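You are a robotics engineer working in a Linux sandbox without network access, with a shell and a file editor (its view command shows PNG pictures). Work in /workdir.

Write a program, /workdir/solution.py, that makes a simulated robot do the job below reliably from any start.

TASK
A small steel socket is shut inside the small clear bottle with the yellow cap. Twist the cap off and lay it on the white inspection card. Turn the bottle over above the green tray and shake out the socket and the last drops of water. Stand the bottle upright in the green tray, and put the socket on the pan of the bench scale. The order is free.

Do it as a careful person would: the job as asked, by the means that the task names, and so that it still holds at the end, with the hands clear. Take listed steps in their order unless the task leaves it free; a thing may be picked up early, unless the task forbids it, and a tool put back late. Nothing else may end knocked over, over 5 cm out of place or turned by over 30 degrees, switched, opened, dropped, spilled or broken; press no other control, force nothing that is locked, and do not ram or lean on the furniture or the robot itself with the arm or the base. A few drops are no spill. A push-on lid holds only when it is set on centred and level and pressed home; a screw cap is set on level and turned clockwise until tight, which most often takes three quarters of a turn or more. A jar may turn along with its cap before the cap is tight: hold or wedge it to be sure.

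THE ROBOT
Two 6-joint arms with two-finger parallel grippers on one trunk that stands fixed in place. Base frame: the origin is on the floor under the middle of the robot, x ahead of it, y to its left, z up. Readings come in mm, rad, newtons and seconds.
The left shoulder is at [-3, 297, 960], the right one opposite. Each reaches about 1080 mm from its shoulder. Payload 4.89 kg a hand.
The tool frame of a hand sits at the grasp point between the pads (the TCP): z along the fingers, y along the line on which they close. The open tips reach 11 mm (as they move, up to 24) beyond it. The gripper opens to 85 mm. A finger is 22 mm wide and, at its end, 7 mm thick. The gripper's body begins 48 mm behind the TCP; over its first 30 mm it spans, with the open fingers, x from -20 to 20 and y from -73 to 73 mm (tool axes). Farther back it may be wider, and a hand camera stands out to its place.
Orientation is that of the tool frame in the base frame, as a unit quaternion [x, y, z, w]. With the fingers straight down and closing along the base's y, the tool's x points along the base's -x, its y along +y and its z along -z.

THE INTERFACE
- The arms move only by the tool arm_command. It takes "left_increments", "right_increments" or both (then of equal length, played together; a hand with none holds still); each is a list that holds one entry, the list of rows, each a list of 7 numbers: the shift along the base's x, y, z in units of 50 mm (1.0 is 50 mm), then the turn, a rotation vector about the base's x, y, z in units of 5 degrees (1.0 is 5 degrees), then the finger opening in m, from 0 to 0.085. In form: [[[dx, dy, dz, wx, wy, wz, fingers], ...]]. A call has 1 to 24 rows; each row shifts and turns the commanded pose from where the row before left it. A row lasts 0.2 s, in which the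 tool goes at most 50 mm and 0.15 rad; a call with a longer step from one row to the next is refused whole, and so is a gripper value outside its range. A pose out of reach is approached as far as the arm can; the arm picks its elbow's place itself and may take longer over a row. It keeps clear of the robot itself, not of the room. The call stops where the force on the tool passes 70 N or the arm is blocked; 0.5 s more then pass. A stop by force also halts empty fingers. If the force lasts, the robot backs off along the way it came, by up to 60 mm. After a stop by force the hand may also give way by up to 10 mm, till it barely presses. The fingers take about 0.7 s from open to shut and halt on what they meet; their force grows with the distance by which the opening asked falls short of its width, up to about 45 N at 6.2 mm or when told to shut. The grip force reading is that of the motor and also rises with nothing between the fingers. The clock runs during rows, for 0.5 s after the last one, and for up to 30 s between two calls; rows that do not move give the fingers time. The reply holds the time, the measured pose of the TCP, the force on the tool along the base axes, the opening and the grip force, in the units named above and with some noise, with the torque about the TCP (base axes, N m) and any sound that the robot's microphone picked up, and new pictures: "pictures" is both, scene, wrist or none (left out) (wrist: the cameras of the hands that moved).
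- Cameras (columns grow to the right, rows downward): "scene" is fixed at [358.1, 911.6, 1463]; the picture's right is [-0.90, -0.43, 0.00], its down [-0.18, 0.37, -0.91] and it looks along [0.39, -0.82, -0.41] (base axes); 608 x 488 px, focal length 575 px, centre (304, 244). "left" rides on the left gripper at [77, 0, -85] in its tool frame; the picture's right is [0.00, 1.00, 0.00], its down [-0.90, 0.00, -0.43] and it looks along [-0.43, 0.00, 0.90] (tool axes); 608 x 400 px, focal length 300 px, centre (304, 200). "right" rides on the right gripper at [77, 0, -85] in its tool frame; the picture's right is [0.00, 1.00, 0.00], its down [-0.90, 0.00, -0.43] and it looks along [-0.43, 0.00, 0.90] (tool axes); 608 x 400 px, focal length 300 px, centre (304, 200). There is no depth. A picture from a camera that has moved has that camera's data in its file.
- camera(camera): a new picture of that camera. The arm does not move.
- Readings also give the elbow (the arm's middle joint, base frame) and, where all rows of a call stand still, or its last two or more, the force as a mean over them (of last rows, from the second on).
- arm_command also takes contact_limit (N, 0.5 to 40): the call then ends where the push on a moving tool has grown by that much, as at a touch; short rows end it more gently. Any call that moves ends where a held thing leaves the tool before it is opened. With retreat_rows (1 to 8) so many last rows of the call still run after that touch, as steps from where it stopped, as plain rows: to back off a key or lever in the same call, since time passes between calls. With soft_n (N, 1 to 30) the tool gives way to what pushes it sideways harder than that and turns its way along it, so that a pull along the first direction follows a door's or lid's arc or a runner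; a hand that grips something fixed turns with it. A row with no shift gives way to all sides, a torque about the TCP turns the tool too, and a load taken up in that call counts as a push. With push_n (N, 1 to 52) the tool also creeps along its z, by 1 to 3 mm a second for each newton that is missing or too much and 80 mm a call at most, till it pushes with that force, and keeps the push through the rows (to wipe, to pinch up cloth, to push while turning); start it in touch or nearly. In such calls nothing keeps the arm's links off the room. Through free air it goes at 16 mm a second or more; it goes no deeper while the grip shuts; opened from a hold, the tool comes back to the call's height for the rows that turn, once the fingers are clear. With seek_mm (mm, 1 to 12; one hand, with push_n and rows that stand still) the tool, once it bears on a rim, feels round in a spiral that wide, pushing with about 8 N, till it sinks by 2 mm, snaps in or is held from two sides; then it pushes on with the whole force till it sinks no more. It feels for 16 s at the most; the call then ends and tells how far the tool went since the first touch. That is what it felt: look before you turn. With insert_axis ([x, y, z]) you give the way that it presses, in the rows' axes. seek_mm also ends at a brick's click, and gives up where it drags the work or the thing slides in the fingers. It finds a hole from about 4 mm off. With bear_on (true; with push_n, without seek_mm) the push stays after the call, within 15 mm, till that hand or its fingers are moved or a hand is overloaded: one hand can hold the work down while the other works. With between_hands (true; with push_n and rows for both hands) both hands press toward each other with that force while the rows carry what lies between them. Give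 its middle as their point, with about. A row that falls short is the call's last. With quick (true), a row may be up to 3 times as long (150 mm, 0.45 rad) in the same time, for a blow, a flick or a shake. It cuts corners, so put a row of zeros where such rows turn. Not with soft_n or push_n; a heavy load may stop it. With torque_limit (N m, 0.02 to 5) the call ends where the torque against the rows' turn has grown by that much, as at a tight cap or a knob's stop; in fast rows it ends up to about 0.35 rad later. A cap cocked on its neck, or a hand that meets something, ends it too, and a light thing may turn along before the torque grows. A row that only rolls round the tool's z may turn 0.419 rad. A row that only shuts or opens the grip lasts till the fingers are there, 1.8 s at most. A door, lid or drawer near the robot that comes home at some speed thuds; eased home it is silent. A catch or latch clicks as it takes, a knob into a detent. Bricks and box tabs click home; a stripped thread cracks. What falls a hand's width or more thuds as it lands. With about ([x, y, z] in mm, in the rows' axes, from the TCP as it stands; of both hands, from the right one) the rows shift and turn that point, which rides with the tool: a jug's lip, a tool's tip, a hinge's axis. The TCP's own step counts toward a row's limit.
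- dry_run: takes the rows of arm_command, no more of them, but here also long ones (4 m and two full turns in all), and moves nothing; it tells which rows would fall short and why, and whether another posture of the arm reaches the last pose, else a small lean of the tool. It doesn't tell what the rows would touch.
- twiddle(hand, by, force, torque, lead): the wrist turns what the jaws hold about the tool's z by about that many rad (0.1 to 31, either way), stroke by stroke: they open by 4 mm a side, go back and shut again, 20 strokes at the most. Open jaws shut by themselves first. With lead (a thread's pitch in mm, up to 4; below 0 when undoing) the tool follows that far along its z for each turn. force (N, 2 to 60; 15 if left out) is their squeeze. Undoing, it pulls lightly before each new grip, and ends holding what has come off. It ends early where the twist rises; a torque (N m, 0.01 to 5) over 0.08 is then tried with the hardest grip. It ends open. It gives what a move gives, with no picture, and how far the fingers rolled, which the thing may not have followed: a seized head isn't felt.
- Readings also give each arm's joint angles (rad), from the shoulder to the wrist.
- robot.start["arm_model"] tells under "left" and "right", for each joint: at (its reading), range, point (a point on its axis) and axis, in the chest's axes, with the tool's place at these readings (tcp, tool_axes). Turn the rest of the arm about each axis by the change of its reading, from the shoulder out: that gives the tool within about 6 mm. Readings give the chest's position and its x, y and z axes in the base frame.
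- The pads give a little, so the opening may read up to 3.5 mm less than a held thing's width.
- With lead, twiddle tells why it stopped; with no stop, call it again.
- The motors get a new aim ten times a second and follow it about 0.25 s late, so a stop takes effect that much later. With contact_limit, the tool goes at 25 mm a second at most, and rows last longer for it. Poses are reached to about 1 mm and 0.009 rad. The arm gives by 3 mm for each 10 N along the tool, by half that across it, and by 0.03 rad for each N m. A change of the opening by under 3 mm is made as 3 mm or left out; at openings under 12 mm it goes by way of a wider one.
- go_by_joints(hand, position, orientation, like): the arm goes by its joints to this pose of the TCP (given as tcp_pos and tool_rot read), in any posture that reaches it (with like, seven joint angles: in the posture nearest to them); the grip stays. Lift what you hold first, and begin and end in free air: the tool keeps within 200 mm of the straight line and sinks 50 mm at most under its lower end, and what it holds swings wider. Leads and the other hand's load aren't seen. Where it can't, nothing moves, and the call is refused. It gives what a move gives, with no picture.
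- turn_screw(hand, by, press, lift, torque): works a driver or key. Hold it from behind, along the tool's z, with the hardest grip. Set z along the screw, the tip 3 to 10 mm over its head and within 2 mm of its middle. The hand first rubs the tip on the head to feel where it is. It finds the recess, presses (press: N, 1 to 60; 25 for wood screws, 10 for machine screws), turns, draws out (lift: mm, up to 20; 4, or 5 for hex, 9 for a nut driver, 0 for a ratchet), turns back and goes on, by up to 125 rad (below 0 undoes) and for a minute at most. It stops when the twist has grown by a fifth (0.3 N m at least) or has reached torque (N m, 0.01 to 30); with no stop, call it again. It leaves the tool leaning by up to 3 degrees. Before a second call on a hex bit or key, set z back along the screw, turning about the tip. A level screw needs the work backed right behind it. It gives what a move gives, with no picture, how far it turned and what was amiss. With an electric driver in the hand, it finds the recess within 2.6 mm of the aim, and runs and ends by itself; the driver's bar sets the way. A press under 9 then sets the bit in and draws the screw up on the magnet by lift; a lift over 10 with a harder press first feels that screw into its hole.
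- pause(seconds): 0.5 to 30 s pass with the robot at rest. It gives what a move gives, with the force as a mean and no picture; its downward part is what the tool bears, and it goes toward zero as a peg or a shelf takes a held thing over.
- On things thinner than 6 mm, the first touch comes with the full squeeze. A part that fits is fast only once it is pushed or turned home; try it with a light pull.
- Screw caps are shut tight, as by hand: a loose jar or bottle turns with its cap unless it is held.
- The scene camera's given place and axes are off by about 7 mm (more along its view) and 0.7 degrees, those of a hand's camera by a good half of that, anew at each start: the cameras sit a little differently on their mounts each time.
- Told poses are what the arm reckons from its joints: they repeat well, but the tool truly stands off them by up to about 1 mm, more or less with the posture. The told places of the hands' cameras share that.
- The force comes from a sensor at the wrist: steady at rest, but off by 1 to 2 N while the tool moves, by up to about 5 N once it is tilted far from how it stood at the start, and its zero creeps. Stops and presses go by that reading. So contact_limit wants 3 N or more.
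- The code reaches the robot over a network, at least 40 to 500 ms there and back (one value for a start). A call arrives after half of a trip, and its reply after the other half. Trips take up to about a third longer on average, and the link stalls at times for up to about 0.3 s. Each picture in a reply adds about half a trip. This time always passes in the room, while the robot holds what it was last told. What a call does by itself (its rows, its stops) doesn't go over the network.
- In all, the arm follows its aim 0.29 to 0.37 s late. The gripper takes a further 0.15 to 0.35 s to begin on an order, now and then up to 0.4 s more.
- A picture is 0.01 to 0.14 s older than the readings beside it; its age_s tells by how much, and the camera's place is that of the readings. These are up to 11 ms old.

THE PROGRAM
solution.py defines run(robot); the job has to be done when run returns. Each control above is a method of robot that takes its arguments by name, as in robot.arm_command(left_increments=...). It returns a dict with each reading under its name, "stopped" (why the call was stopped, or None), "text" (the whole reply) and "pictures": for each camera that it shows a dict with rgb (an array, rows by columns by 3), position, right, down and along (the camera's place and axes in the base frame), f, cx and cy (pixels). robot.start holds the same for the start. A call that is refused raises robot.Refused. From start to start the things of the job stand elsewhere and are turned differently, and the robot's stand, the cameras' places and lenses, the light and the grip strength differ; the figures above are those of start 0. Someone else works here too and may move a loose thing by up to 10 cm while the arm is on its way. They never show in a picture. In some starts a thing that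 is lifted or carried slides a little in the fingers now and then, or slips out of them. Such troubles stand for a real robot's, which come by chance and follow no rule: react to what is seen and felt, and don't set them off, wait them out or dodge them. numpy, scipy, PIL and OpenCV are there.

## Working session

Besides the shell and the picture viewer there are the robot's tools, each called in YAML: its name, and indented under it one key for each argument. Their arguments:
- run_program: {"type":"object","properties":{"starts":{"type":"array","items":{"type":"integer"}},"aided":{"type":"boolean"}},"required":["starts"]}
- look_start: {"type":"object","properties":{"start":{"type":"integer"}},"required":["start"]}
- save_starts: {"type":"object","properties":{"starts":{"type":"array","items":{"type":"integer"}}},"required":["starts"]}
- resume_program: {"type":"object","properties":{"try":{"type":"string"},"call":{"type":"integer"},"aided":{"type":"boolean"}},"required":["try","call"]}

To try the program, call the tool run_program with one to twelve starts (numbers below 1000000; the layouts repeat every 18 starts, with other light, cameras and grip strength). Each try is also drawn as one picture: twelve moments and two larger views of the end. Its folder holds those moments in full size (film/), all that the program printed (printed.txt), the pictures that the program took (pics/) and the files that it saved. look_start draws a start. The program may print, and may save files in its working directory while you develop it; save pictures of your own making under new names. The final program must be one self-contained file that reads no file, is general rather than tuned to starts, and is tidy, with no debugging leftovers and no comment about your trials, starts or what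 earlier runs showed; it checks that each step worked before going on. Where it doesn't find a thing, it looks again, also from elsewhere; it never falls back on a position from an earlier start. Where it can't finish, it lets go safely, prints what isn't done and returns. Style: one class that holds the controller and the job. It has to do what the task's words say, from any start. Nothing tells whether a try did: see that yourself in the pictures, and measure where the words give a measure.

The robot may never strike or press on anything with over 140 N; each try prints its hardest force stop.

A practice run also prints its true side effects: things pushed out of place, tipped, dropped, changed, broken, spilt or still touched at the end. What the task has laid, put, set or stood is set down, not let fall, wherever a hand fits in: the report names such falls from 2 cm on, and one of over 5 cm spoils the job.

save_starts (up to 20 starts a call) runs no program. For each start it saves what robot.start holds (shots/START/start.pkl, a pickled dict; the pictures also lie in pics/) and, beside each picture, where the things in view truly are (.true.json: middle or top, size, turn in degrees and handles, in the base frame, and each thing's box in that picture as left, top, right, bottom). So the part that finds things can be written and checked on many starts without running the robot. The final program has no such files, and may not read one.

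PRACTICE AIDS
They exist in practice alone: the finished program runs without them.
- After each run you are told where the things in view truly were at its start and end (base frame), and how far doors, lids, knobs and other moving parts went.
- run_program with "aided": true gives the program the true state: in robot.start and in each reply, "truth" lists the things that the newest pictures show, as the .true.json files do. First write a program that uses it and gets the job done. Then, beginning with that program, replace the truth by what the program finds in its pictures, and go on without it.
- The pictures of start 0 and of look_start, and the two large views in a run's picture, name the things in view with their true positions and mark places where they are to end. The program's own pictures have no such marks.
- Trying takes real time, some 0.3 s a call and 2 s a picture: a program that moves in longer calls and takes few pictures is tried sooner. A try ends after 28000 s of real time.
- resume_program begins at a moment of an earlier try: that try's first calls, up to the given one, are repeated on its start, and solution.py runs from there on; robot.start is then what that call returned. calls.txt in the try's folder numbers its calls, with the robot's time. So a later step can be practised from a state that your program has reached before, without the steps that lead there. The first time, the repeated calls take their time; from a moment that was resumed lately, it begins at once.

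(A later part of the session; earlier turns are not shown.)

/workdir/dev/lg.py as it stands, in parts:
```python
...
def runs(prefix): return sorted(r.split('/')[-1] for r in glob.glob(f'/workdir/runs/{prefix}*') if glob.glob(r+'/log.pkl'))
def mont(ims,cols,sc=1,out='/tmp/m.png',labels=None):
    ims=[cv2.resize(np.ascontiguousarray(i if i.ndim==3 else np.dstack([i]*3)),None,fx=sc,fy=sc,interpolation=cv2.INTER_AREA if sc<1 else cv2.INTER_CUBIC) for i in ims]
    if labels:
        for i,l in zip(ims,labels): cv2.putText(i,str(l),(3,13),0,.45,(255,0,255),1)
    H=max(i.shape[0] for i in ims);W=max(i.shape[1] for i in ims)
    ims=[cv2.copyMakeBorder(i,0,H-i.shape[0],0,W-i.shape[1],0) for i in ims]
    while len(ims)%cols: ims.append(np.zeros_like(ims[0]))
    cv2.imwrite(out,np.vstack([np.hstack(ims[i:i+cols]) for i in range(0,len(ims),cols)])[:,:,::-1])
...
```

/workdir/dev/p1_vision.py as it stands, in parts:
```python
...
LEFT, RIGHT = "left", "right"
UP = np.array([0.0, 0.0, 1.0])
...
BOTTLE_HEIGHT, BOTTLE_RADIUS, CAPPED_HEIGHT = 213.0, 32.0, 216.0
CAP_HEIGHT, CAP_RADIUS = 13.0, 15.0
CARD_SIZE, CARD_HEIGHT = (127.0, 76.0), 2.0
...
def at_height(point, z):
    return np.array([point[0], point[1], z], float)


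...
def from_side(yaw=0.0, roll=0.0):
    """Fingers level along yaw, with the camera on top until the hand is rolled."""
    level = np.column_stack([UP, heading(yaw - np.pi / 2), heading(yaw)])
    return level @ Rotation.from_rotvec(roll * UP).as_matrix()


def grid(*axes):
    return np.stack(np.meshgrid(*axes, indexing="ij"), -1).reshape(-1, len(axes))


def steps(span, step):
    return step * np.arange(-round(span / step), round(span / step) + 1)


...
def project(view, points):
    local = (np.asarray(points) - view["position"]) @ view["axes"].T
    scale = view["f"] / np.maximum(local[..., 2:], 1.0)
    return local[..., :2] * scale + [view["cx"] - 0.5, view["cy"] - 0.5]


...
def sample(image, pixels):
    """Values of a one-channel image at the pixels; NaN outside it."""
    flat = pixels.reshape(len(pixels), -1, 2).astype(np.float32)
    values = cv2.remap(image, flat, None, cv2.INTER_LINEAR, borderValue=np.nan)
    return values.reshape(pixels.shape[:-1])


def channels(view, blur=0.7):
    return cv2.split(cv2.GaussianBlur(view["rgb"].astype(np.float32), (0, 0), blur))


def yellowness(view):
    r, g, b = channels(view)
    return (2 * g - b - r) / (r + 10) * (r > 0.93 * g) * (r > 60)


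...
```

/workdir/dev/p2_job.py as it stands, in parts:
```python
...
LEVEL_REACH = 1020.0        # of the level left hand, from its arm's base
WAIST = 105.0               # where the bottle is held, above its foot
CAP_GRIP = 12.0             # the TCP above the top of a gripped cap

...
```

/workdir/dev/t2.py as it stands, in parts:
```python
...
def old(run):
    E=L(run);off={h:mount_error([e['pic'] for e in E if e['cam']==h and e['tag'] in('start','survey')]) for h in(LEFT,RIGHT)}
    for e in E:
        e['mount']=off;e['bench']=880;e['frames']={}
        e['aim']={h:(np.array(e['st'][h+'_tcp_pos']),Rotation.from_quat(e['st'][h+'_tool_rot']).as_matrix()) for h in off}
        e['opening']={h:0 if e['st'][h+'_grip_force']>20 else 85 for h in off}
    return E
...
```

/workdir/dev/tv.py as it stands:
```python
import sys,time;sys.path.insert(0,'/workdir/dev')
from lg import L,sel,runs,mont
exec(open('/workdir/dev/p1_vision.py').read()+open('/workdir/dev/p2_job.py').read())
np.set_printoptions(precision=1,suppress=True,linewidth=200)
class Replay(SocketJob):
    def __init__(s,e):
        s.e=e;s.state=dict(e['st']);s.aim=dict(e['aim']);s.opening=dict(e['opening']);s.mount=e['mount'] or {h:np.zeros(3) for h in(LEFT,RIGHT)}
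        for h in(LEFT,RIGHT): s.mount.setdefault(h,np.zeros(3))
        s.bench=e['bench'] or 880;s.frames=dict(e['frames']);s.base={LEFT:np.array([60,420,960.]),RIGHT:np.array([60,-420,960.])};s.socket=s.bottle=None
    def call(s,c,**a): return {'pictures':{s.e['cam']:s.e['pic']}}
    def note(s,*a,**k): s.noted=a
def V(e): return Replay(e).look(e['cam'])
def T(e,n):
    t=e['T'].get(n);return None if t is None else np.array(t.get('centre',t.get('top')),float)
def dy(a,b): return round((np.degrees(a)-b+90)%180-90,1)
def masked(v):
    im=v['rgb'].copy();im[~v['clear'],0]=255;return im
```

run_program:
  starts: [12,15,19,22]
  aided: true

```text
start 12: the program ran to its end; ended at 198 s after 101 calls; force stops 0; side effects: bottle/cap is still touched; picture: runs/017_start12/film.png
truly, at the start (base frame, mm): water bottle middle [720.0, -370.0, 986.0], turned 0.0 degrees; card top [743.0, -142.0, 882.0], turned -53.0 degrees; green finished parts tray middle [712.0, 317.0, 896.0], turned 13.0 degrees; green finished parts tray inside top [712.0, 317.0, 884.0], turned 13.0 degrees; 10 mm socket middle [720.0, -370.0, 898.0], turned 0.0 degrees; bench scale pan top [738.0, 40.0, 898.0], turned -90.0 degrees
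truly, at the end (base frame, mm): water bottle middle [736.0, 295.0, 991.0], turned 75.0 degrees; card top [743.0, -142.0, 882.0], turned -53.0 degrees; green finished parts tray middle [753.0, 318.0, 896.0], turned 12.0 degrees; green finished parts tray inside top [753.0, 318.0, 884.0], turned 12.0 degrees; 10 mm socket middle [742.0, 305.0, 896.0], turned 74.0 degrees; bench scale pan top [738.0, 40.0, 898.0], turned -90.0 degrees; lid middle [737.0, 298.0, 1095.0], turned 75.0 degrees; bench scale middle [720.0, 40.0, 889.0], turned -90.0 degrees; turned blank middle [670.0, 560.0, 926.0], turned 0.0 degrees; turned blank middle [870.0, 560.0, 926.0], turned 0.0 degrees; bench scale tare button middle [634.0, -15.0, 899.0], slid to -0.0 (shut 0.0, open 2.0); blue blank tray middle [770.0, 620.0, 896.0], turned 0.0 degrees; turned blank middle [670.0, 675.0, 926.0], turned 0.0 degrees; data sheet middle [1120.0, 140.0, 985.0], its own corners [[1084.0, 213.0, 888.0], [1085.0, 67.0, 888.0], [1156.0, 67.0, 1081.0], [1156.0, 213.0, 1081.0]], 38% lying open; data sheet stand middle [1120.0, 140.0, 971.0], turned -90.0 degrees; turned blank middle [870.0, 675.0, 926.0], turned 0.0 degrees
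truly, parts that move: bench scale tare button slides from 0 (shut) to 2 (open) mm: -0 at the start, -0 to -0 on the way, -0 at the end
the left hand stopped: stopped in row 2 (left hand): the held thing left the tool; the commanded pose is now the measured one

start 15: the program ran to its end; ended at 283 s after 148 calls; force stops 0; side effects: none; picture: runs/017_start15/film.png
truly, at the start (base frame, mm): water bottle middle [720.0, -320.0, 986.0], turned 0.0 degrees; card top [710.0, -197.0, 882.0], turned 75.0 degrees; green finished parts tray middle [738.0, 368.0, 896.0], turned 1.0 degrees; green finished parts tray inside top [738.0, 368.0, 884.0], turned 1.0 degrees; 10 mm socket middle [720.0, -320.0, 898.0], turned 0.0 degrees; bench scale pan top [738.0, 90.0, 898.0], turned -90.0 degrees; lid middle [720.0, -320.0, 1090.0], turned 0.0 degrees
truly, at the end (base frame, mm): water bottle middle [763.0, 349.0, 990.0], turned 44.0 degrees; card top [710.0, -197.0, 882.0], turned 75.0 degrees; green finished parts tray middle [781.0, 369.0, 896.0], turned 1.0 degrees; green finished parts tray inside top [781.0, 369.0, 884.0], turned 1.0 degrees; 10 mm socket middle [756.0, 366.0, 902.0], turned -98.0 degrees; bench scale pan top [738.0, 90.0, 898.0], turned -90.0 degrees; lid middle [763.0, 349.0, 1094.0], turned 44.0 degrees; bench scale middle [720.0, 90.0, 889.0], turned -90.0 degrees; turned blank middle [670.0, 610.0, 926.0], turned 0.0 degrees; turned blank middle [870.0, 610.0, 926.0], turned 0.0 degrees; blue blank tray middle [770.0, 670.0, 896.0], turned 0.0 degrees; bench scale tare button middle [634.0, 35.0, 899.0], slid to -0.0 (shut 0.0, open 2.0); data sheet middle [1120.0, 190.0, 985.0], its own corners [[1084.0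, 263.0, 888.0], [1085.0, 117.0, 888.0], [1156.0, 117.0, 1081.0], [1156.0, 263.0, 1081.0]], 38% lying open; data sheet stand middle [1120.0, 190.0, 971.0], turned -90.0 degrees; turned blank middle [670.0, 725.0, 926.0], turned 0.0 degrees; ink pad middle [888.0, -5.0, 888.0], turned 0.0 degrees
truly, parts that move: bench scale tare button slides from 0 (shut) to 2 (open) mm: -0 at the start, -0 to -0 on the way, -0 at the end; second socket switch turns from -7 (shut) to 7 (open) degrees: 7 at the start, 7 to 7 on the way, 7 at the end; socket switch turns from -7 (shut) to 7 (open) degrees: -7 at the start, -7 to -7 on the way, -7 at the end

start 19: the program ran to its end; ended at 350 s after 147 calls; force stops 0; side effects: done tray was pushed out of place; picture: runs/017_start19/film.png
truly, at the start (base frame, mm): water bottle middle [720.0, -370.0, 986.0], turned 0.0 degrees; card top [737.0, -244.0, 882.0], turned -55.0 degrees; green finished parts tray middle [798.0, 296.0, 896.0], turned 168.0 degrees; green finished parts tray inside top [798.0, 296.0, 884.0], turned 168.0 degrees; 10 mm socket middle [720.0, -370.0, 898.0], turned 0.0 degrees; bench scale pan top [738.0, 40.0, 898.0], turned -90.0 degrees; bench scale tare button middle [634.0, -15.0, 899.0], slid to -0.0 (shut 0.0, open 2.0); bench scale middle [720.0, 40.0, 889.0], turned -90.0 degrees
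truly, at the end (base frame, mm): water bottle middle [822.0, 274.0, 990.0], turned 60.0 degrees; card top [737.0, -244.0, 882.0], turned -55.0 degrees; green finished parts tray middle [849.0, 301.0, 896.0], turned 170.0 degrees; green finished parts tray inside top [849.0, 301.0, 884.0], turned 170.0 degrees; 10 mm socket middle [814.0, 291.0, 902.0], turned -51.0 degrees; bench scale pan top [738.0, 40.0, 898.0], turned -90.0 degrees; lid middle [822.0, 274.0, 1094.0], turned 60.0 degrees; bench scale middle [720.0, 40.0, 889.0], turned -90.0 degrees; turned blank middle [870.0, 560.0, 926.0], turned 0.0 degrees; data sheet middle [1120.0, 140.0, 985.0], its own corners [[1084.0, 213.0, 888.0], [1085.0, 67.0, 888.0], [1156.0, 67.0, 1081.0], [1156.0, 213.0, 1081.0]], 38% lying open; data sheet stand middle [1120.0, 140.0, 971.0], turned -90.0 degrees; turned blank middle [670.0, 560.0, 926.0], turned 0.0 degrees; bench scale tare button middle [634.0, -15.0, 899.0], slid to -0.0 (shut 0.0, open 2.0); inspection card middle [1000.0, -20.0, 881.0], turned -97.0 degrees; torch middle [1080.0, 500.0, 902.0], turned 80.0 degrees; blue blank tray middle [770.0, 620.0, 896.0], turned 0.0 degrees
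truly, parts that move: bench scale tare button slides from 0 (shut) to 2 (open) mm: -0 at the start, -0 to -0 on the way, -0 at the end; second socket switch turns from -7 (shut) to 7 (open) degrees: 7 at the start, 7 to 7 on the way, 7 at the end; socket switch turns from -7 (shut) to 7 (open) degrees: -7 at the start, -7 to -7 on the way, -7 at the end

start 22: the program ran to its end; ended at 311 s after 147 calls; force stops 0; side effects: none; picture: runs/017_start22/film.png
truly, at the start (base frame, mm): water bottle middle [720.0, -370.0, 986.0], turned 0.0 degrees; card top [702.0, -251.0, 882.0], turned -82.0 degrees; green finished parts tray middle [820.0, 340.0, 896.0], turned -6.0 degrees; green finished parts tray inside top [820.0, 340.0, 884.0], turned -6.0 degrees; 10 mm socket middle [720.0, -370.0, 898.0], turned 0.0 degrees; bench scale pan top [738.0, 40.0, 898.0], turned -90.0 degrees
truly, at the end (base frame, mm): water bottle middle [842.0, 309.0, 990.0], turned 47.0 degrees; card top [702.0, -251.0, 882.0], turned -82.0 degrees; green finished parts tray middle [862.0, 344.0, 896.0], turned -4.0 degrees; 10 mm socket middle [830.0, 319.0, 896.0], turned 132.0 degrees; bench scale pan top [738.0, 40.0, 898.0], turned -90.0 degrees; lid middle [842.0, 309.0, 1094.0], turned 47.0 degrees; turned blank middle [870.0, 560.0, 926.0], turned 0.0 degrees; data sheet middle [1120.0, 140.0, 985.0], its own corners [[1084.0, 213.0, 888.0], [1085.0, 67.0, 888.0], [1156.0, 67.0, 1081.0], [1156.0, 213.0, 1081.0]], 38% lying open; bench scale middle [720.0, 40.0, 889.0], turned -90.0 degrees; turned blank middle [670.0, 560.0, 926.0], turned 0.0 degrees; data sheet stand middle [1120.0, 140.0, 971.0], turned -90.0 degrees; torch middle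 [1080.0, 500.0, 902.0], turned 80.0 degrees; blue blank tray middle [770.0, 620.0, 896.0], turned 0.0 degrees; socket switch middle [1186.0, 315.0, 1147.0], turned to -7.0 degrees (shut -7.0, open 7.0); turned blank middle [870.0, 675.0, 926.0], turned 0.0 degrees; inspection card middle [1000.0, -20.0, 881.0], turned -97.0 degrees
truly, parts that move: bench scale tare button slides from 0 (shut) to 2 (open) mm: -0 at the start, -0 to -0 on the way, -0 at the end; socket switch turns from -7 (shut) to 7 (open) degrees: -7 at the start, -7 to -7 on the way, -7 at the end; second socket switch turns from -7 (shut) to 7 (open) degrees: 7 at the start, 7 to 7 on the way, 7 at the end
```

```bash
cd /workdir; for s in 15 22; do grep -B7 'truth green' runs/017_start$s/log.txt | grep -v 'lid\|socket' | tail -n +8 | cut -c1-105 | head -16; echo; done
cat >> dev/p1_vision.py <<'E'


def find_label(view, guess, tool, spans, tilt):
    """Best fit (score, foot, axis) of the bottle, from the dark lines round its label.

    The bottle runs along the tool's x, give or take `tilt` about its y.  The middle of the
    label's upper line is looked for within `spans`, along the tool's axes, of the guess.
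    """
    light = np.log(channels(view, 0.7)[0] + 15)
    lines = np.tanh(cv2.morphologyEx(light, cv2.MORPH_BLACKHAT, np.ones((17, 1), np.uint8)) / 0.35)
    wide = cv2.blur(cv2.dilate(lines, np.ones((7, 3), np.uint8)), (3, 5))
    turn = np.linspace(0, 2 * np.pi, 36, endpoint=False)[:, None]

    def scores(trials, image):
        cos, sin = np.cos(trials[:, None, 3:]), np.sin(trials[:, None, 3:])
        axis, depth = cos * tool[:, 0] + sin * tool[:, 2], cos * tool[:, 2] - sin * tool[:, 0]
        circle = guess + trials[:, None, :3] @ tool.T + (BOTTLE_RADIUS - 0.3) * (
            np.cos(turn) * tool[:, 1] + np.sin(turn) * depth)
        upper, under, lower = (np.nan_to_num(sample(image, project(view, circle - drop * axis)),
                                             nan=0.25).mean(1) for drop in (0, 3.5, LABEL_WIDTH))
        return upper + 0.3 * lower - (0.6 * under if image is lines else 0)

    trials = grid(steps(spans[0], 2), steps(spans[1], 3), steps(spans[2], 3), steps(tilt, 0.1))
    fits = []
    for trial in trials[np.argsort(-scores(trials, wide))[:40]]:
        for size in (1.5, 0.75, 0.75):
            near = trial + grid(*[steps(size, size)] * 3, steps(min(tilt, size / 30), size / 30))
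            values = scores(near, lines)
            trial = near[values.argmax()]
        fits.append((values.max(), trial))
    score, trial = max(fits, key=lambda fit: fit[0])
    axis = tool @ [np.cos(trial[3]), 0, np.sin(trial[3])]
    return score, guess + tool @ trial[:3] - LABEL_TOP * axis, axis
E
sed -i 's/^CAP_HEIGHT, CAP_RADIUS = 13.0, 15.0/LABEL_TOP, LABEL_WIDTH = 111.0, 47.0\nCAP_HEIGHT, CAP_RADIUS = 13.0, 15.0/' dev/p1_vision.py
cat > dev/t3.py <<'E'
from t2 import *
es=[e for r in runs('017') for e in L(r) if e['tag'] in('odd','standing')]
es+=[e for r in runs('006') for e in old(r) if e['cam']=='left' and e['tag'] in('held','carry','inv','upright')]
es+=[e for r in runs('012') for e in L(r) if e['cam']=='left' and e['tag']=='released']
bad=[];errs=[]
for e in es:
    if T(e,'water bottle') is None: continue
    v=V(e);R=v['tool'];p=v['tcp'];c=T(e,'water bottle');t=time.time()
    if e['opening'][LEFT]==0: sc,foot,ax=find_label(v,p+R@[6,0,-6],R,(70,0,18),.5)
    else: sc,foot,ax=find_label(v,at_height(p+85*R[:,2],995),from_side(),(2,45,45),0)
    lid=T(e,'lid');ta=(lid-c)/np.linalg.norm(lid-c) if e['run'][:3]=='017' and lid is not None else R[:,0] if e['opening'][LEFT]==0 else UP
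    err=(foot+106.5*ax-c)@R;th=np.degrees(np.arcsin(ax@R[:,2]));tt=np.degrees(np.arcsin(ta@R[:,2]))
    errs.append([sc,*err,th-tt,e['opening'][LEFT]>0])
    if abs(err).max()>5 or abs(th-tt)>5 or sc<.35: print(e['run'],e['tag'],round(sc,2),'true',(c-p)@R,round(tt),'err',err,round(th-tt),round(time.time()-t,2));bad.append((e,v,foot,ax))
errs=np.array(errs)
for k in(0,1): x=errs[errs[:,5]==k];print(len(x),np.percentile(x[:,:5],[2,50,98],axis=0).round(2).tolist())
ims=[]
for e,v,foot,ax in bad[:12]:
    im=v['rgb'].copy();a=np.linspace(0,6.28,40)[:,None];y=v['tool'][:,1]
    for q in project(v,foot+111*ax+31.7*(np.cos(a)*y+np.sin(a)*np.cross(ax,y))): cv2.circle(im,tuple(int(x) for x in q),1,(255,0,0),-1)
    ims.append(im[:,130:480])
if ims: mont(ims,4,.85)
E
cd dev; python3 t3.py
```

```text
27 55.1 grip/_run_code left [699.3 345.6 948.8] w 0.0 F [-2.5, -2.0, -0.3]  
28 56.3 _run_code/_run_module_as_main left [698.9 345.7 993.3] w 0.0 F [-2.1, -2.1, -0.5]  
      [9] truth water bottle [756. 348. 990.] yaw 40.0 tilt 0
      [9] truth green finished parts tray [780. 369. 896.] yaw 1.0 tilt 0

27 62.7 grip/_run_code left [777.8 317.7 948.7] w 0.0 F [4.2, -3.3, 1.1]  
28 64.1 _run_code/_run_module_as_main left [778.4 317.2 993.4] w 0.0 F [3.8, -3.3, 0.3]  
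      [9] truth water bottle [835. 316. 991.] yaw 53.0 tilt 0
      [9] truth green finished parts tray [862. 344. 896.] yaw -4.0 tilt 0

017_start12 odd 0.54 true [ 3.8 -0.1 56.8] -8 err [ 45.3  -1.4 -45.2] 22 1.58
017_start12 odd 0.6 true [-99.5  -0.3  57.1] 0 err [130.3  -2.7 -58.6] 30 1.33
017_start12 odd 0.39 true [ 98.3 -14.5  56.8] 0 err [-78.1  13.7 -50.3] 33 0.97
017_start12 standing 0.71 true [ 68.2   0.2 128.9] -8 err [ 1.8  0.7 -5.3] 0 0.35
017_start12 odd 0.55 true [ 27.    0.7 -16.4] -15 err [-3.8 -0.7 26.9] 15 1.03
017_start12 odd 0.6 true [11.7 -0.4 -9.3] 3 err [-2.9  0.4  8.8] 3 1.16
017_start12 odd 0.58 true [11.5 -0.6 -8.6] 2 err [-7.8  0.6 22.6] 11 1.0
017_start12 odd 0.56 true [12.   1.  -8.9] 2 err [-8.6 -1.  22.9] 10 1.07
017_start12 odd 0.55 true [-18.2  -1.2   1.4] 10 err [ 61.7  -1.8 -20. ] 17 1.24
017_start15 odd 0.59 true [ 4.3 -2.8 56.3] -8 err [ 46.1   1.3 -56. ] 24 0.97
017_start15 odd 0.69 true [-99.5  -2.9  56.3] 0 err [128.9   2.9 -66.9] 32 1.06
017_start15 odd 0.32 true [ 98.7 -10.8  56.7] 0 err [-71.8  13.1 -59.9] 33 1.18
017_start15 standing 0.71 true [ 68.4  -2.1 130. ] -9 err [ 1.6  0.6 -6.3] 1 0.46
017_start15 odd 0.56 true [ 26.6  -0.4 -14.3] -15 err [-1.4  0.4 22.8] 12 1.07
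017_start15 odd 0.67 true [ 28.1   0.3 -14.8] -15 err [-0.5 -0.3  6.7] 3 1.14
017_start15 odd 0.42 true [-43.1  -0.9  -9. ] 0 err [73.9  0.9  3.1] 28 0.96
017_start15 odd 0.52 true [-43.1  -0.8  -9. ] 0 err [72.   0.8  3. ] 30 0.96
017_start15 odd 0.33 true [-41.4  -0.2  -9.2] 1 err [-0.5  0.2 -3.5] -11 1.01
017_start15 standing 0.64 true [-44.2  -0.7  70.1] 0 err [ 5.5  0.1 -4. ] 0 0.39
017_start15 odd 0.48 true [-49.9  -0.4 -13.5] 15 err [-5.3  0.4  8.1] 6 0.97
017_start15 odd 0.59 true [-50.3  -0.3 -13.2] 15 err [79.6  0.3 10.3] 13 1.28
017_start15 odd 0.43 true [-49.2   1.1 -12.7] 15 err [-7.9 -0.4  5.5] 1 0.94
017_start15 odd 0.48 true [-35.   -1.3  10.7] -22 err [ 88.2  -0.2 -25.5] 39 1.12
017_start15 odd 0.42 true [-35.1  -1.1   9.9] -22 err [ 65.9   1.1 -32. ] 56 1.14
017_start15 odd 0.41 true [-33.2   0.2   9.9] -22 err [ 48.7   0.5 -16.4] 47 1.25
017_start19 odd 0.52 true [ 4.2  0.  57.2] -8 err [ 42.3  -1.5 -76.6] 27 1.09
017_start19 odd 0.53 true [-99.5  -0.6  57.3] 0 err [123.1  -2.4 -79.4] 34 1.32
017_start19 odd 0.25 true [ 98.6 -14.4  57.2] 0 err [-131.3   15.2  -70.6] -10 1.0
017_start19 standing 0.65 true [ 56.4  -0.8 129.9] -8 err [ 1.8 -0.9 -5.4] 0 0.38
017_start19 odd 0.51 true [ 26.   -0.6 -12.7] -15 err [-1.3  0.6  5.1] -2 0.73
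017_start19 odd 0.43 true [-42.7  -0.2  -8.5] 0 err [56.9 -1.3 10.7] 32 0.99
017_start19 odd 0.43 true [-43.    0.2  -8.3] 0 err [13.1 -2.5  8.4] 29 0.97
017_start19 odd 0.4 true [-42.9   0.2  -8.7] 0 err [20.  -0.2 13.6] 14 1.05
017_start19 standing 0.63 true [-43.    2.1  70.7] 0 err [ 5.5 -0.8 -3.5] 0 0.4
017_start19 odd 0.42 true [-51.4   0.4 -13.2] 15 err [-13.5   0.3  17.4] 9 1.66
017_start19 odd 0.37 true [-51.1   0.6 -13.4] 15 err [58.7 -1.4 16. ] 9 2.43
017_start19 odd 0.39 true [-52.2  -0.4 -13.3] 15 err [-18.2   1.2  21.3] 8 2.27
017_start19 odd 0.42 true [-36.   -0.2   9.3] -22 err [56.5 -2.  -9.2] 50 1.05
017_start19 odd 0.34 true [-35.2  -0.2   9.6] -22 err [ 52.    0.2 -19.4] 32 1.25
017_start19 odd 0.42 true [-36.3   0.3  10.1] -22 err [16.9 -0.3 -4.6] -1 1.25
017_start22 odd 0.46 true [ 4.8  1.8 56.1] -8 err [ 39.2  -1.  -71. ] 26 1.26
017_start22 odd 0.55 true [-99.8   1.4  55. ] 0 err [114.4  -3.6 -45.1] 29 1.22
017_start22 odd 0.3 true [ 98.4 -16.2  54.9] 0 err [-116.8   16.2  -75.1] 30 1.15
017_start22 odd 0.65 true [ 26.1   1.4 -12.9] -15 err [ 0.2 -0.7  6.4] 2 1.22
017_start22 odd 0.58 true [ 26.2  -1.6 -13.2] -15 err [0.6 2.4 8.1] 3 1.02
017_start22 odd 0.51 true [-43.3   1.9  -8.4] 1 err [66.  -4.9 -6. ] 32 0.91
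017_start22 odd 0.47 true [-43.8   1.7  -8.2] 1 err [11.4 -3.2 10.6] 28 1.25
017_start22 odd 0.42 true [-44.   -1.6  -8.4] 1 err [-9.   2.3 13.2] 5 0.64
017_start22 standing 0.72 true [-46.    4.   70.5] 0 err [ 5.5 -2.5 -3.5] 0 0.27
017_start22 odd 0.5 true [-50.9   1.7 -13.9] 16 err [-15.9  -3.2  20.2] 10 0.87
017_start22 odd 0.44 true [-51.7   2.1 -13.8] 15 err [60.7 -3.6 19.6] 18 1.77
017_start22 odd 0.47 true [-52.1  -2.1 -13.8] 16 err [-19.    2.1  21.8] 7 1.39
017_start22 standing 0.64 true [-84.4   0.3  61. ] 15 err [ 5.5 -2.2 -2. ] 0 0.35
017_start22 odd 0.52 true [-35.7   2.1  10.5] -22 err [57.7 -2.9 -6.6] 49 0.97
017_start22 odd 0.38 true [-34.6   1.7  10.5] -22 err [ 8.  -3.2 -1.6] 54 1.48
017_start22 odd 0.43 true [-34.8  -1.9  10.3] -22 err [7.8 2.7 0.2] 4 1.06
006_start5 inv 0.49 true [-3.8 -0.5 -4.3] 0 err [-6.1  0.5 18.6] 9 5.74
006_start5 upright 0.64 true [-4.6  0.2 -4. ] 0 err [13.9 -0.2 16.5] 34 2.17
012_start16 released 0.69 true [ 0.8 -0.2 93.4] 0 err [ 4.  -0.6 -5.4] 0 0.42
99 [[0.32, -79.61, -3.57, -75.2, -4.62], [0.56, -0.15, 0.0, 1.56, 0.5], [0.74, 123.3, 13.79, 22.8, 50.4]]
34 [[0.56, 1.09, -2.32, -5.7, 0.0], [0.67, 2.88, -0.09, -3.48, 0.0], [0.76, 5.51, 0.96, -1.45, 0.19]]
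```

```bash
cd /workdir; python3 - <<'E'
s=open('dev/p1_vision.py').read()
s=s[:s.index('def find_label')]+'''def find_bottle(view, waist, tool, spans, tilt=0.0):
    """Best fit (score, foot, axis) of the bottle nearby, from its label's lines and its ring.

    The bottle runs along the tool's x, give or take `tilt` about the tool's y.  It is looked
    for within `spans` (along itself, the tool's y and the tool's z) of the given waist.
    """
    light = np.log(channels(view)[0] + 15)
    lines = np.tanh(cv2.morphologyEx(light, cv2.MORPH_BLACKHAT, np.ones((17, 1), np.uint8)) / 0.35)
    wide = cv2.blur(cv2.dilate(lines, np.ones((7, 3), np.uint8)), (3, 5))
    yellow = yellowness(view)
    yellow = np.tanh(np.maximum(cv2.morphologyEx(
        yellow, cv2.MORPH_TOPHAT, np.ones((61, 1), np.uint8)) - 0.05, 0) / 0.2)
    turn = np.linspace(0, 2 * np.pi, 32, endpoint=False)[:, None]

    def pose(trials):
        cos, sin = np.cos(trials[..., 3:]), np.sin(trials[..., 3:])
        axis, depth = cos * tool[:, 0] + sin * tool[:, 2], cos * tool[:, 2] - sin * tool[:, 0]
        return waist + trials[..., 1:3] @ tool.T[1:] + (trials[..., :1] - WAIST) * axis, axis, depth

    def scores(trials, dark):
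        foot, axis, depth = pose(trials[:, None])
        spokes = np.cos(turn) * tool[:, 1] + np.sin(turn) * depth

        def circle(image, height, radius, unseen):
            pixels = project(view, foot + height * axis + radius * spokes)
            return np.nan_to_num(sample(image, pixels), nan=unseen).mean(1)

        return (circle(dark, LABEL_TOP, BOTTLE_RADIUS, 0.25)
                - 0.6 * circle(lines, LABEL_TOP - 3.5, BOTTLE_RADIUS, 0.2)
                + 0.3 * circle(dark, LABEL_TOP - LABEL_WIDTH, BOTTLE_RADIUS, 0.25)
                + 0.6 * circle(yellow, RING_HEIGHT, CAP_RADIUS, 0.15) - 0.25 * np.abs(trials[:, 3]))

    trials = grid(steps(spans[0], 2), steps(spans[1], 3), steps(spans[2], 3), steps(tilt, 0.08))
    fits = []
    for trial in trials[np.argsort(-scores(trials, wide))[:30]]:
        for size in (1.5, 0.75, 0.75):
            near = trial + grid(*[steps(size, size)] * 3, steps(min(tilt, size / 40), size / 40))
            values = scores(near, lines)
            trial = near[values.argmax()]
        fits.append((values.max(), *pose(trial)[:2]))
    return max(fits, key=lambda fit: fit[0])
'''
s=s.replace("LABEL_TOP, LABEL_WIDTH = 111.0, 47.0","LABEL_TOP, LABEL_WIDTH, RING_HEIGHT = 111.0, 47.0, 198.5\nWAIST = 105.0               # where the bottle is held, above its foot")
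open('dev/p1_vision.py','w').write(s)
s=open('dev/p2_job.py').read().replace("WAIST = 105.0               # where the bottle is held, above its foot\n","");open('dev/p2_job.py','w').write(s)
s=open('dev/t3.py').read()
s=s.replace("find_label(v,p+R@[6,0,-6],R,(70,0,18),.5)","find_bottle(v,p-4*R[:,2],R,(70,0,12),.45)").replace("find_label(v,at_height(p+85*R[:,2],995),from_side(),(2,45,45),0)","find_bottle(v,at_height(p+85*R[:,2],989),from_side(),(0,45,45))")
s=s.replace("is None: continue","is None or e['st']['left_grip_width']<5: continue").replace("abs(err).max()>5 or abs(th-tt)>5","abs(err).max()>7 or abs(th-tt)>6")
open('dev/t3.py','w').write(s)
E
cd dev; python3 t3.py
```

```text
017_start12 odd 0.58 true [ 27.2  -0.3 -13.7] -15 err [-0.1 -0.5  7.5] 6 0.4
017_start12 odd 0.63 true [ 27.    0.7 -16.4] -15 err [-3.8 -0.7 26.8] 15 0.32
017_start12 odd 0.63 true [-18.1  -0.7   1.6] 10 err [ 2.3  0.7 -8. ] -12 0.28
017_start12 odd 0.72 true [-18.2  -1.2   1.4] 10 err [ 9.5  2.7 -4.9] 5 0.29
017_start12 odd 0.56 true [-17.8   0.9   2.2] 10 err [ 8.  -0.9  6.4] 4 0.31
017_start15 odd 0.64 true [ 26.6  -0.4 -14.3] -15 err [ 0.1 -0.4 23.6] 16 0.33
017_start15 odd 0.64 true [ 26.6  -0.2 -14.5] -15 err [-0.8 -0.6 17. ] 9 0.3
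017_start15 odd 0.7 true [ 28.1   0.3 -14.8] -15 err [-1.2 -0.3 14. ] 9 0.31
017_start15 odd 0.65 true [-43.1  -0.9  -9. ] 0 err [ -1.9   0.9 -17.3] 24 0.31
017_start15 odd 0.65 true [-43.1  -0.8  -9. ] 0 err [ -2.2   0.8 -16.4] 23 0.29
017_start15 odd 0.56 true [-41.4  -0.2  -9.2] 1 err [13.3  1.   8.9] 8 0.3
017_start15 odd 0.86 true [-49.9  -0.4 -13.5] 15 err [ 8.6  1.1 -4.8] 2 0.28
017_start15 odd 0.75 true [-50.3  -0.3 -13.2] 15 err [14.2 -0.4 13.9] -3 0.29
017_start15 odd 0.59 true [-49.2   1.1 -12.7] 15 err [18.8 -3.4 -7.1] 15 0.29
017_start15 odd 0.46 true [-35.   -1.3  10.7] -22 err [ 84.3   2.  -13.9] 39 0.3
017_start15 odd 0.38 true [-35.1  -1.1   9.9] -22 err [-31.6   1.1   7.5] 15 0.31
017_start15 odd 0.42 true [-33.2   0.2   9.9] -22 err [14.  -0.2 -1.5] 1 0.29
017_start19 odd 0.62 true [ 25.4  -0.3 -12.2] -15 err [-0.1  0.3 16.2] 9 0.31
017_start19 odd 0.61 true [ 26.3  -0.2 -12.5] -15 err [-1.4  0.2  9.1] 2 0.59
017_start19 odd 0.56 true [ 26.   -0.6 -12.7] -15 err [-1.1  0.6 20.2] 10 0.64
017_start19 odd 0.7 true [-18.1   0.1   1.8] 10 err [ 1.1 -0.1  3.6] -9 0.63
017_start19 odd 0.65 true [-18.6  -0.2   2.5] 10 err [ 1.9  0.2 -5.7] -8 0.64
017_start19 odd 0.62 true [-42.7  -0.2  -8.5] 0 err [-10.4   0.9   9.9] 11 0.63
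017_start19 odd 0.68 true [-43.    0.2  -8.3] 0 err [-2.9 -0.2  7.1] 2 0.63
017_start19 odd 0.56 true [-42.9   0.2  -8.7] 0 err [-10.3  -2.4   5.5] 13 0.63
017_start19 odd 0.74 true [-51.1   0.6 -13.4] 15 err [ 9.6 -0.6 16.2] -6 0.64
017_start19 odd 0.57 true [-52.2  -0.4 -13.3] 15 err [12.9 -2.6 21.3] -14 0.64
017_start19 odd 0.59 true [-36.   -0.2   9.3] -22 err [-18.   -2.8   0.9] 22 0.64
017_start19 odd 0.55 true [-35.2  -0.2   9.6] -22 err [ -9.2   2.5 -23.7] 39 0.64
017_start19 odd 0.51 true [-36.3   0.3  10.1] -22 err [10.9 -0.3 -3.5] 11 0.64
017_start22 standing 0.38 true [ 55.2   0.9 129.8] -8 err [ -6.3  -4.4 -49.3] 0 0.25
017_start22 odd 0.67 true [ 26.6   1.4 -13.1] -15 err [17.8 -0.6 32.5] 28 0.64
017_start22 odd 0.72 true [ 26.1   1.4 -12.9] -15 err [-1.  -0.7 19.9] 9 0.65
017_start22 odd 0.65 true [ 26.2  -1.6 -13.2] -15 err [-0.   2.4  9.1] 3 0.8
017_start22 odd 0.77 true [-17.6   1.9   1.6] 10 err [ 6.5 -1.2 -7.4] -1 0.67
017_start22 odd 0.75 true [-18.6   1.7   1.7] 10 err [ 8.9  0.5 -6.4] 3 0.63
017_start22 odd 0.69 true [-43.3   1.9  -8.4] 1 err [-7.7 -1.9  3.4] 15 0.63
017_start22 odd 0.68 true [-43.8   1.7  -8.2] 1 err [-7.2 -1.7 11.9] 5 0.65
017_start22 odd 0.72 true [-44.   -1.6  -8.4] 1 err [-8.4  2.3 11.4] 4 0.64
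017_start22 odd 0.82 true [-51.7   2.1 -13.8] 15 err [14.  -1.3 14.3] -4 0.63
017_start22 odd 0.51 true [-35.7   2.1  10.5] -22 err [ 60.5  -3.6 -12.1] 50 0.65
017_start22 odd 0.43 true [-34.6   1.7  10.5] -22 err [ 48.1  -1.7 -21.2] 22 0.7
017_start22 odd 0.52 true [-34.8  -1.9  10.3] -22 err [11.9  2.7 -4.2] 12 0.61
006_start3 held 0.52 true [1.5 0.4 2.3] 0 err [-4.   0.4  7.2] 0 0.64
87 [[0.42, -12.54, -2.95, -18.39, -9.57], [0.68, -0.91, -0.05, 3.39, 0.0], [0.86, 51.57, 2.69, 24.48, 38.97]]
34 [[0.58, -1.97, -3.16, -20.96, 0.0], [0.89, 2.66, -0.14, -1.9, 0.0], [1.07, 3.62, 1.22, 0.86, 0.19]]
```

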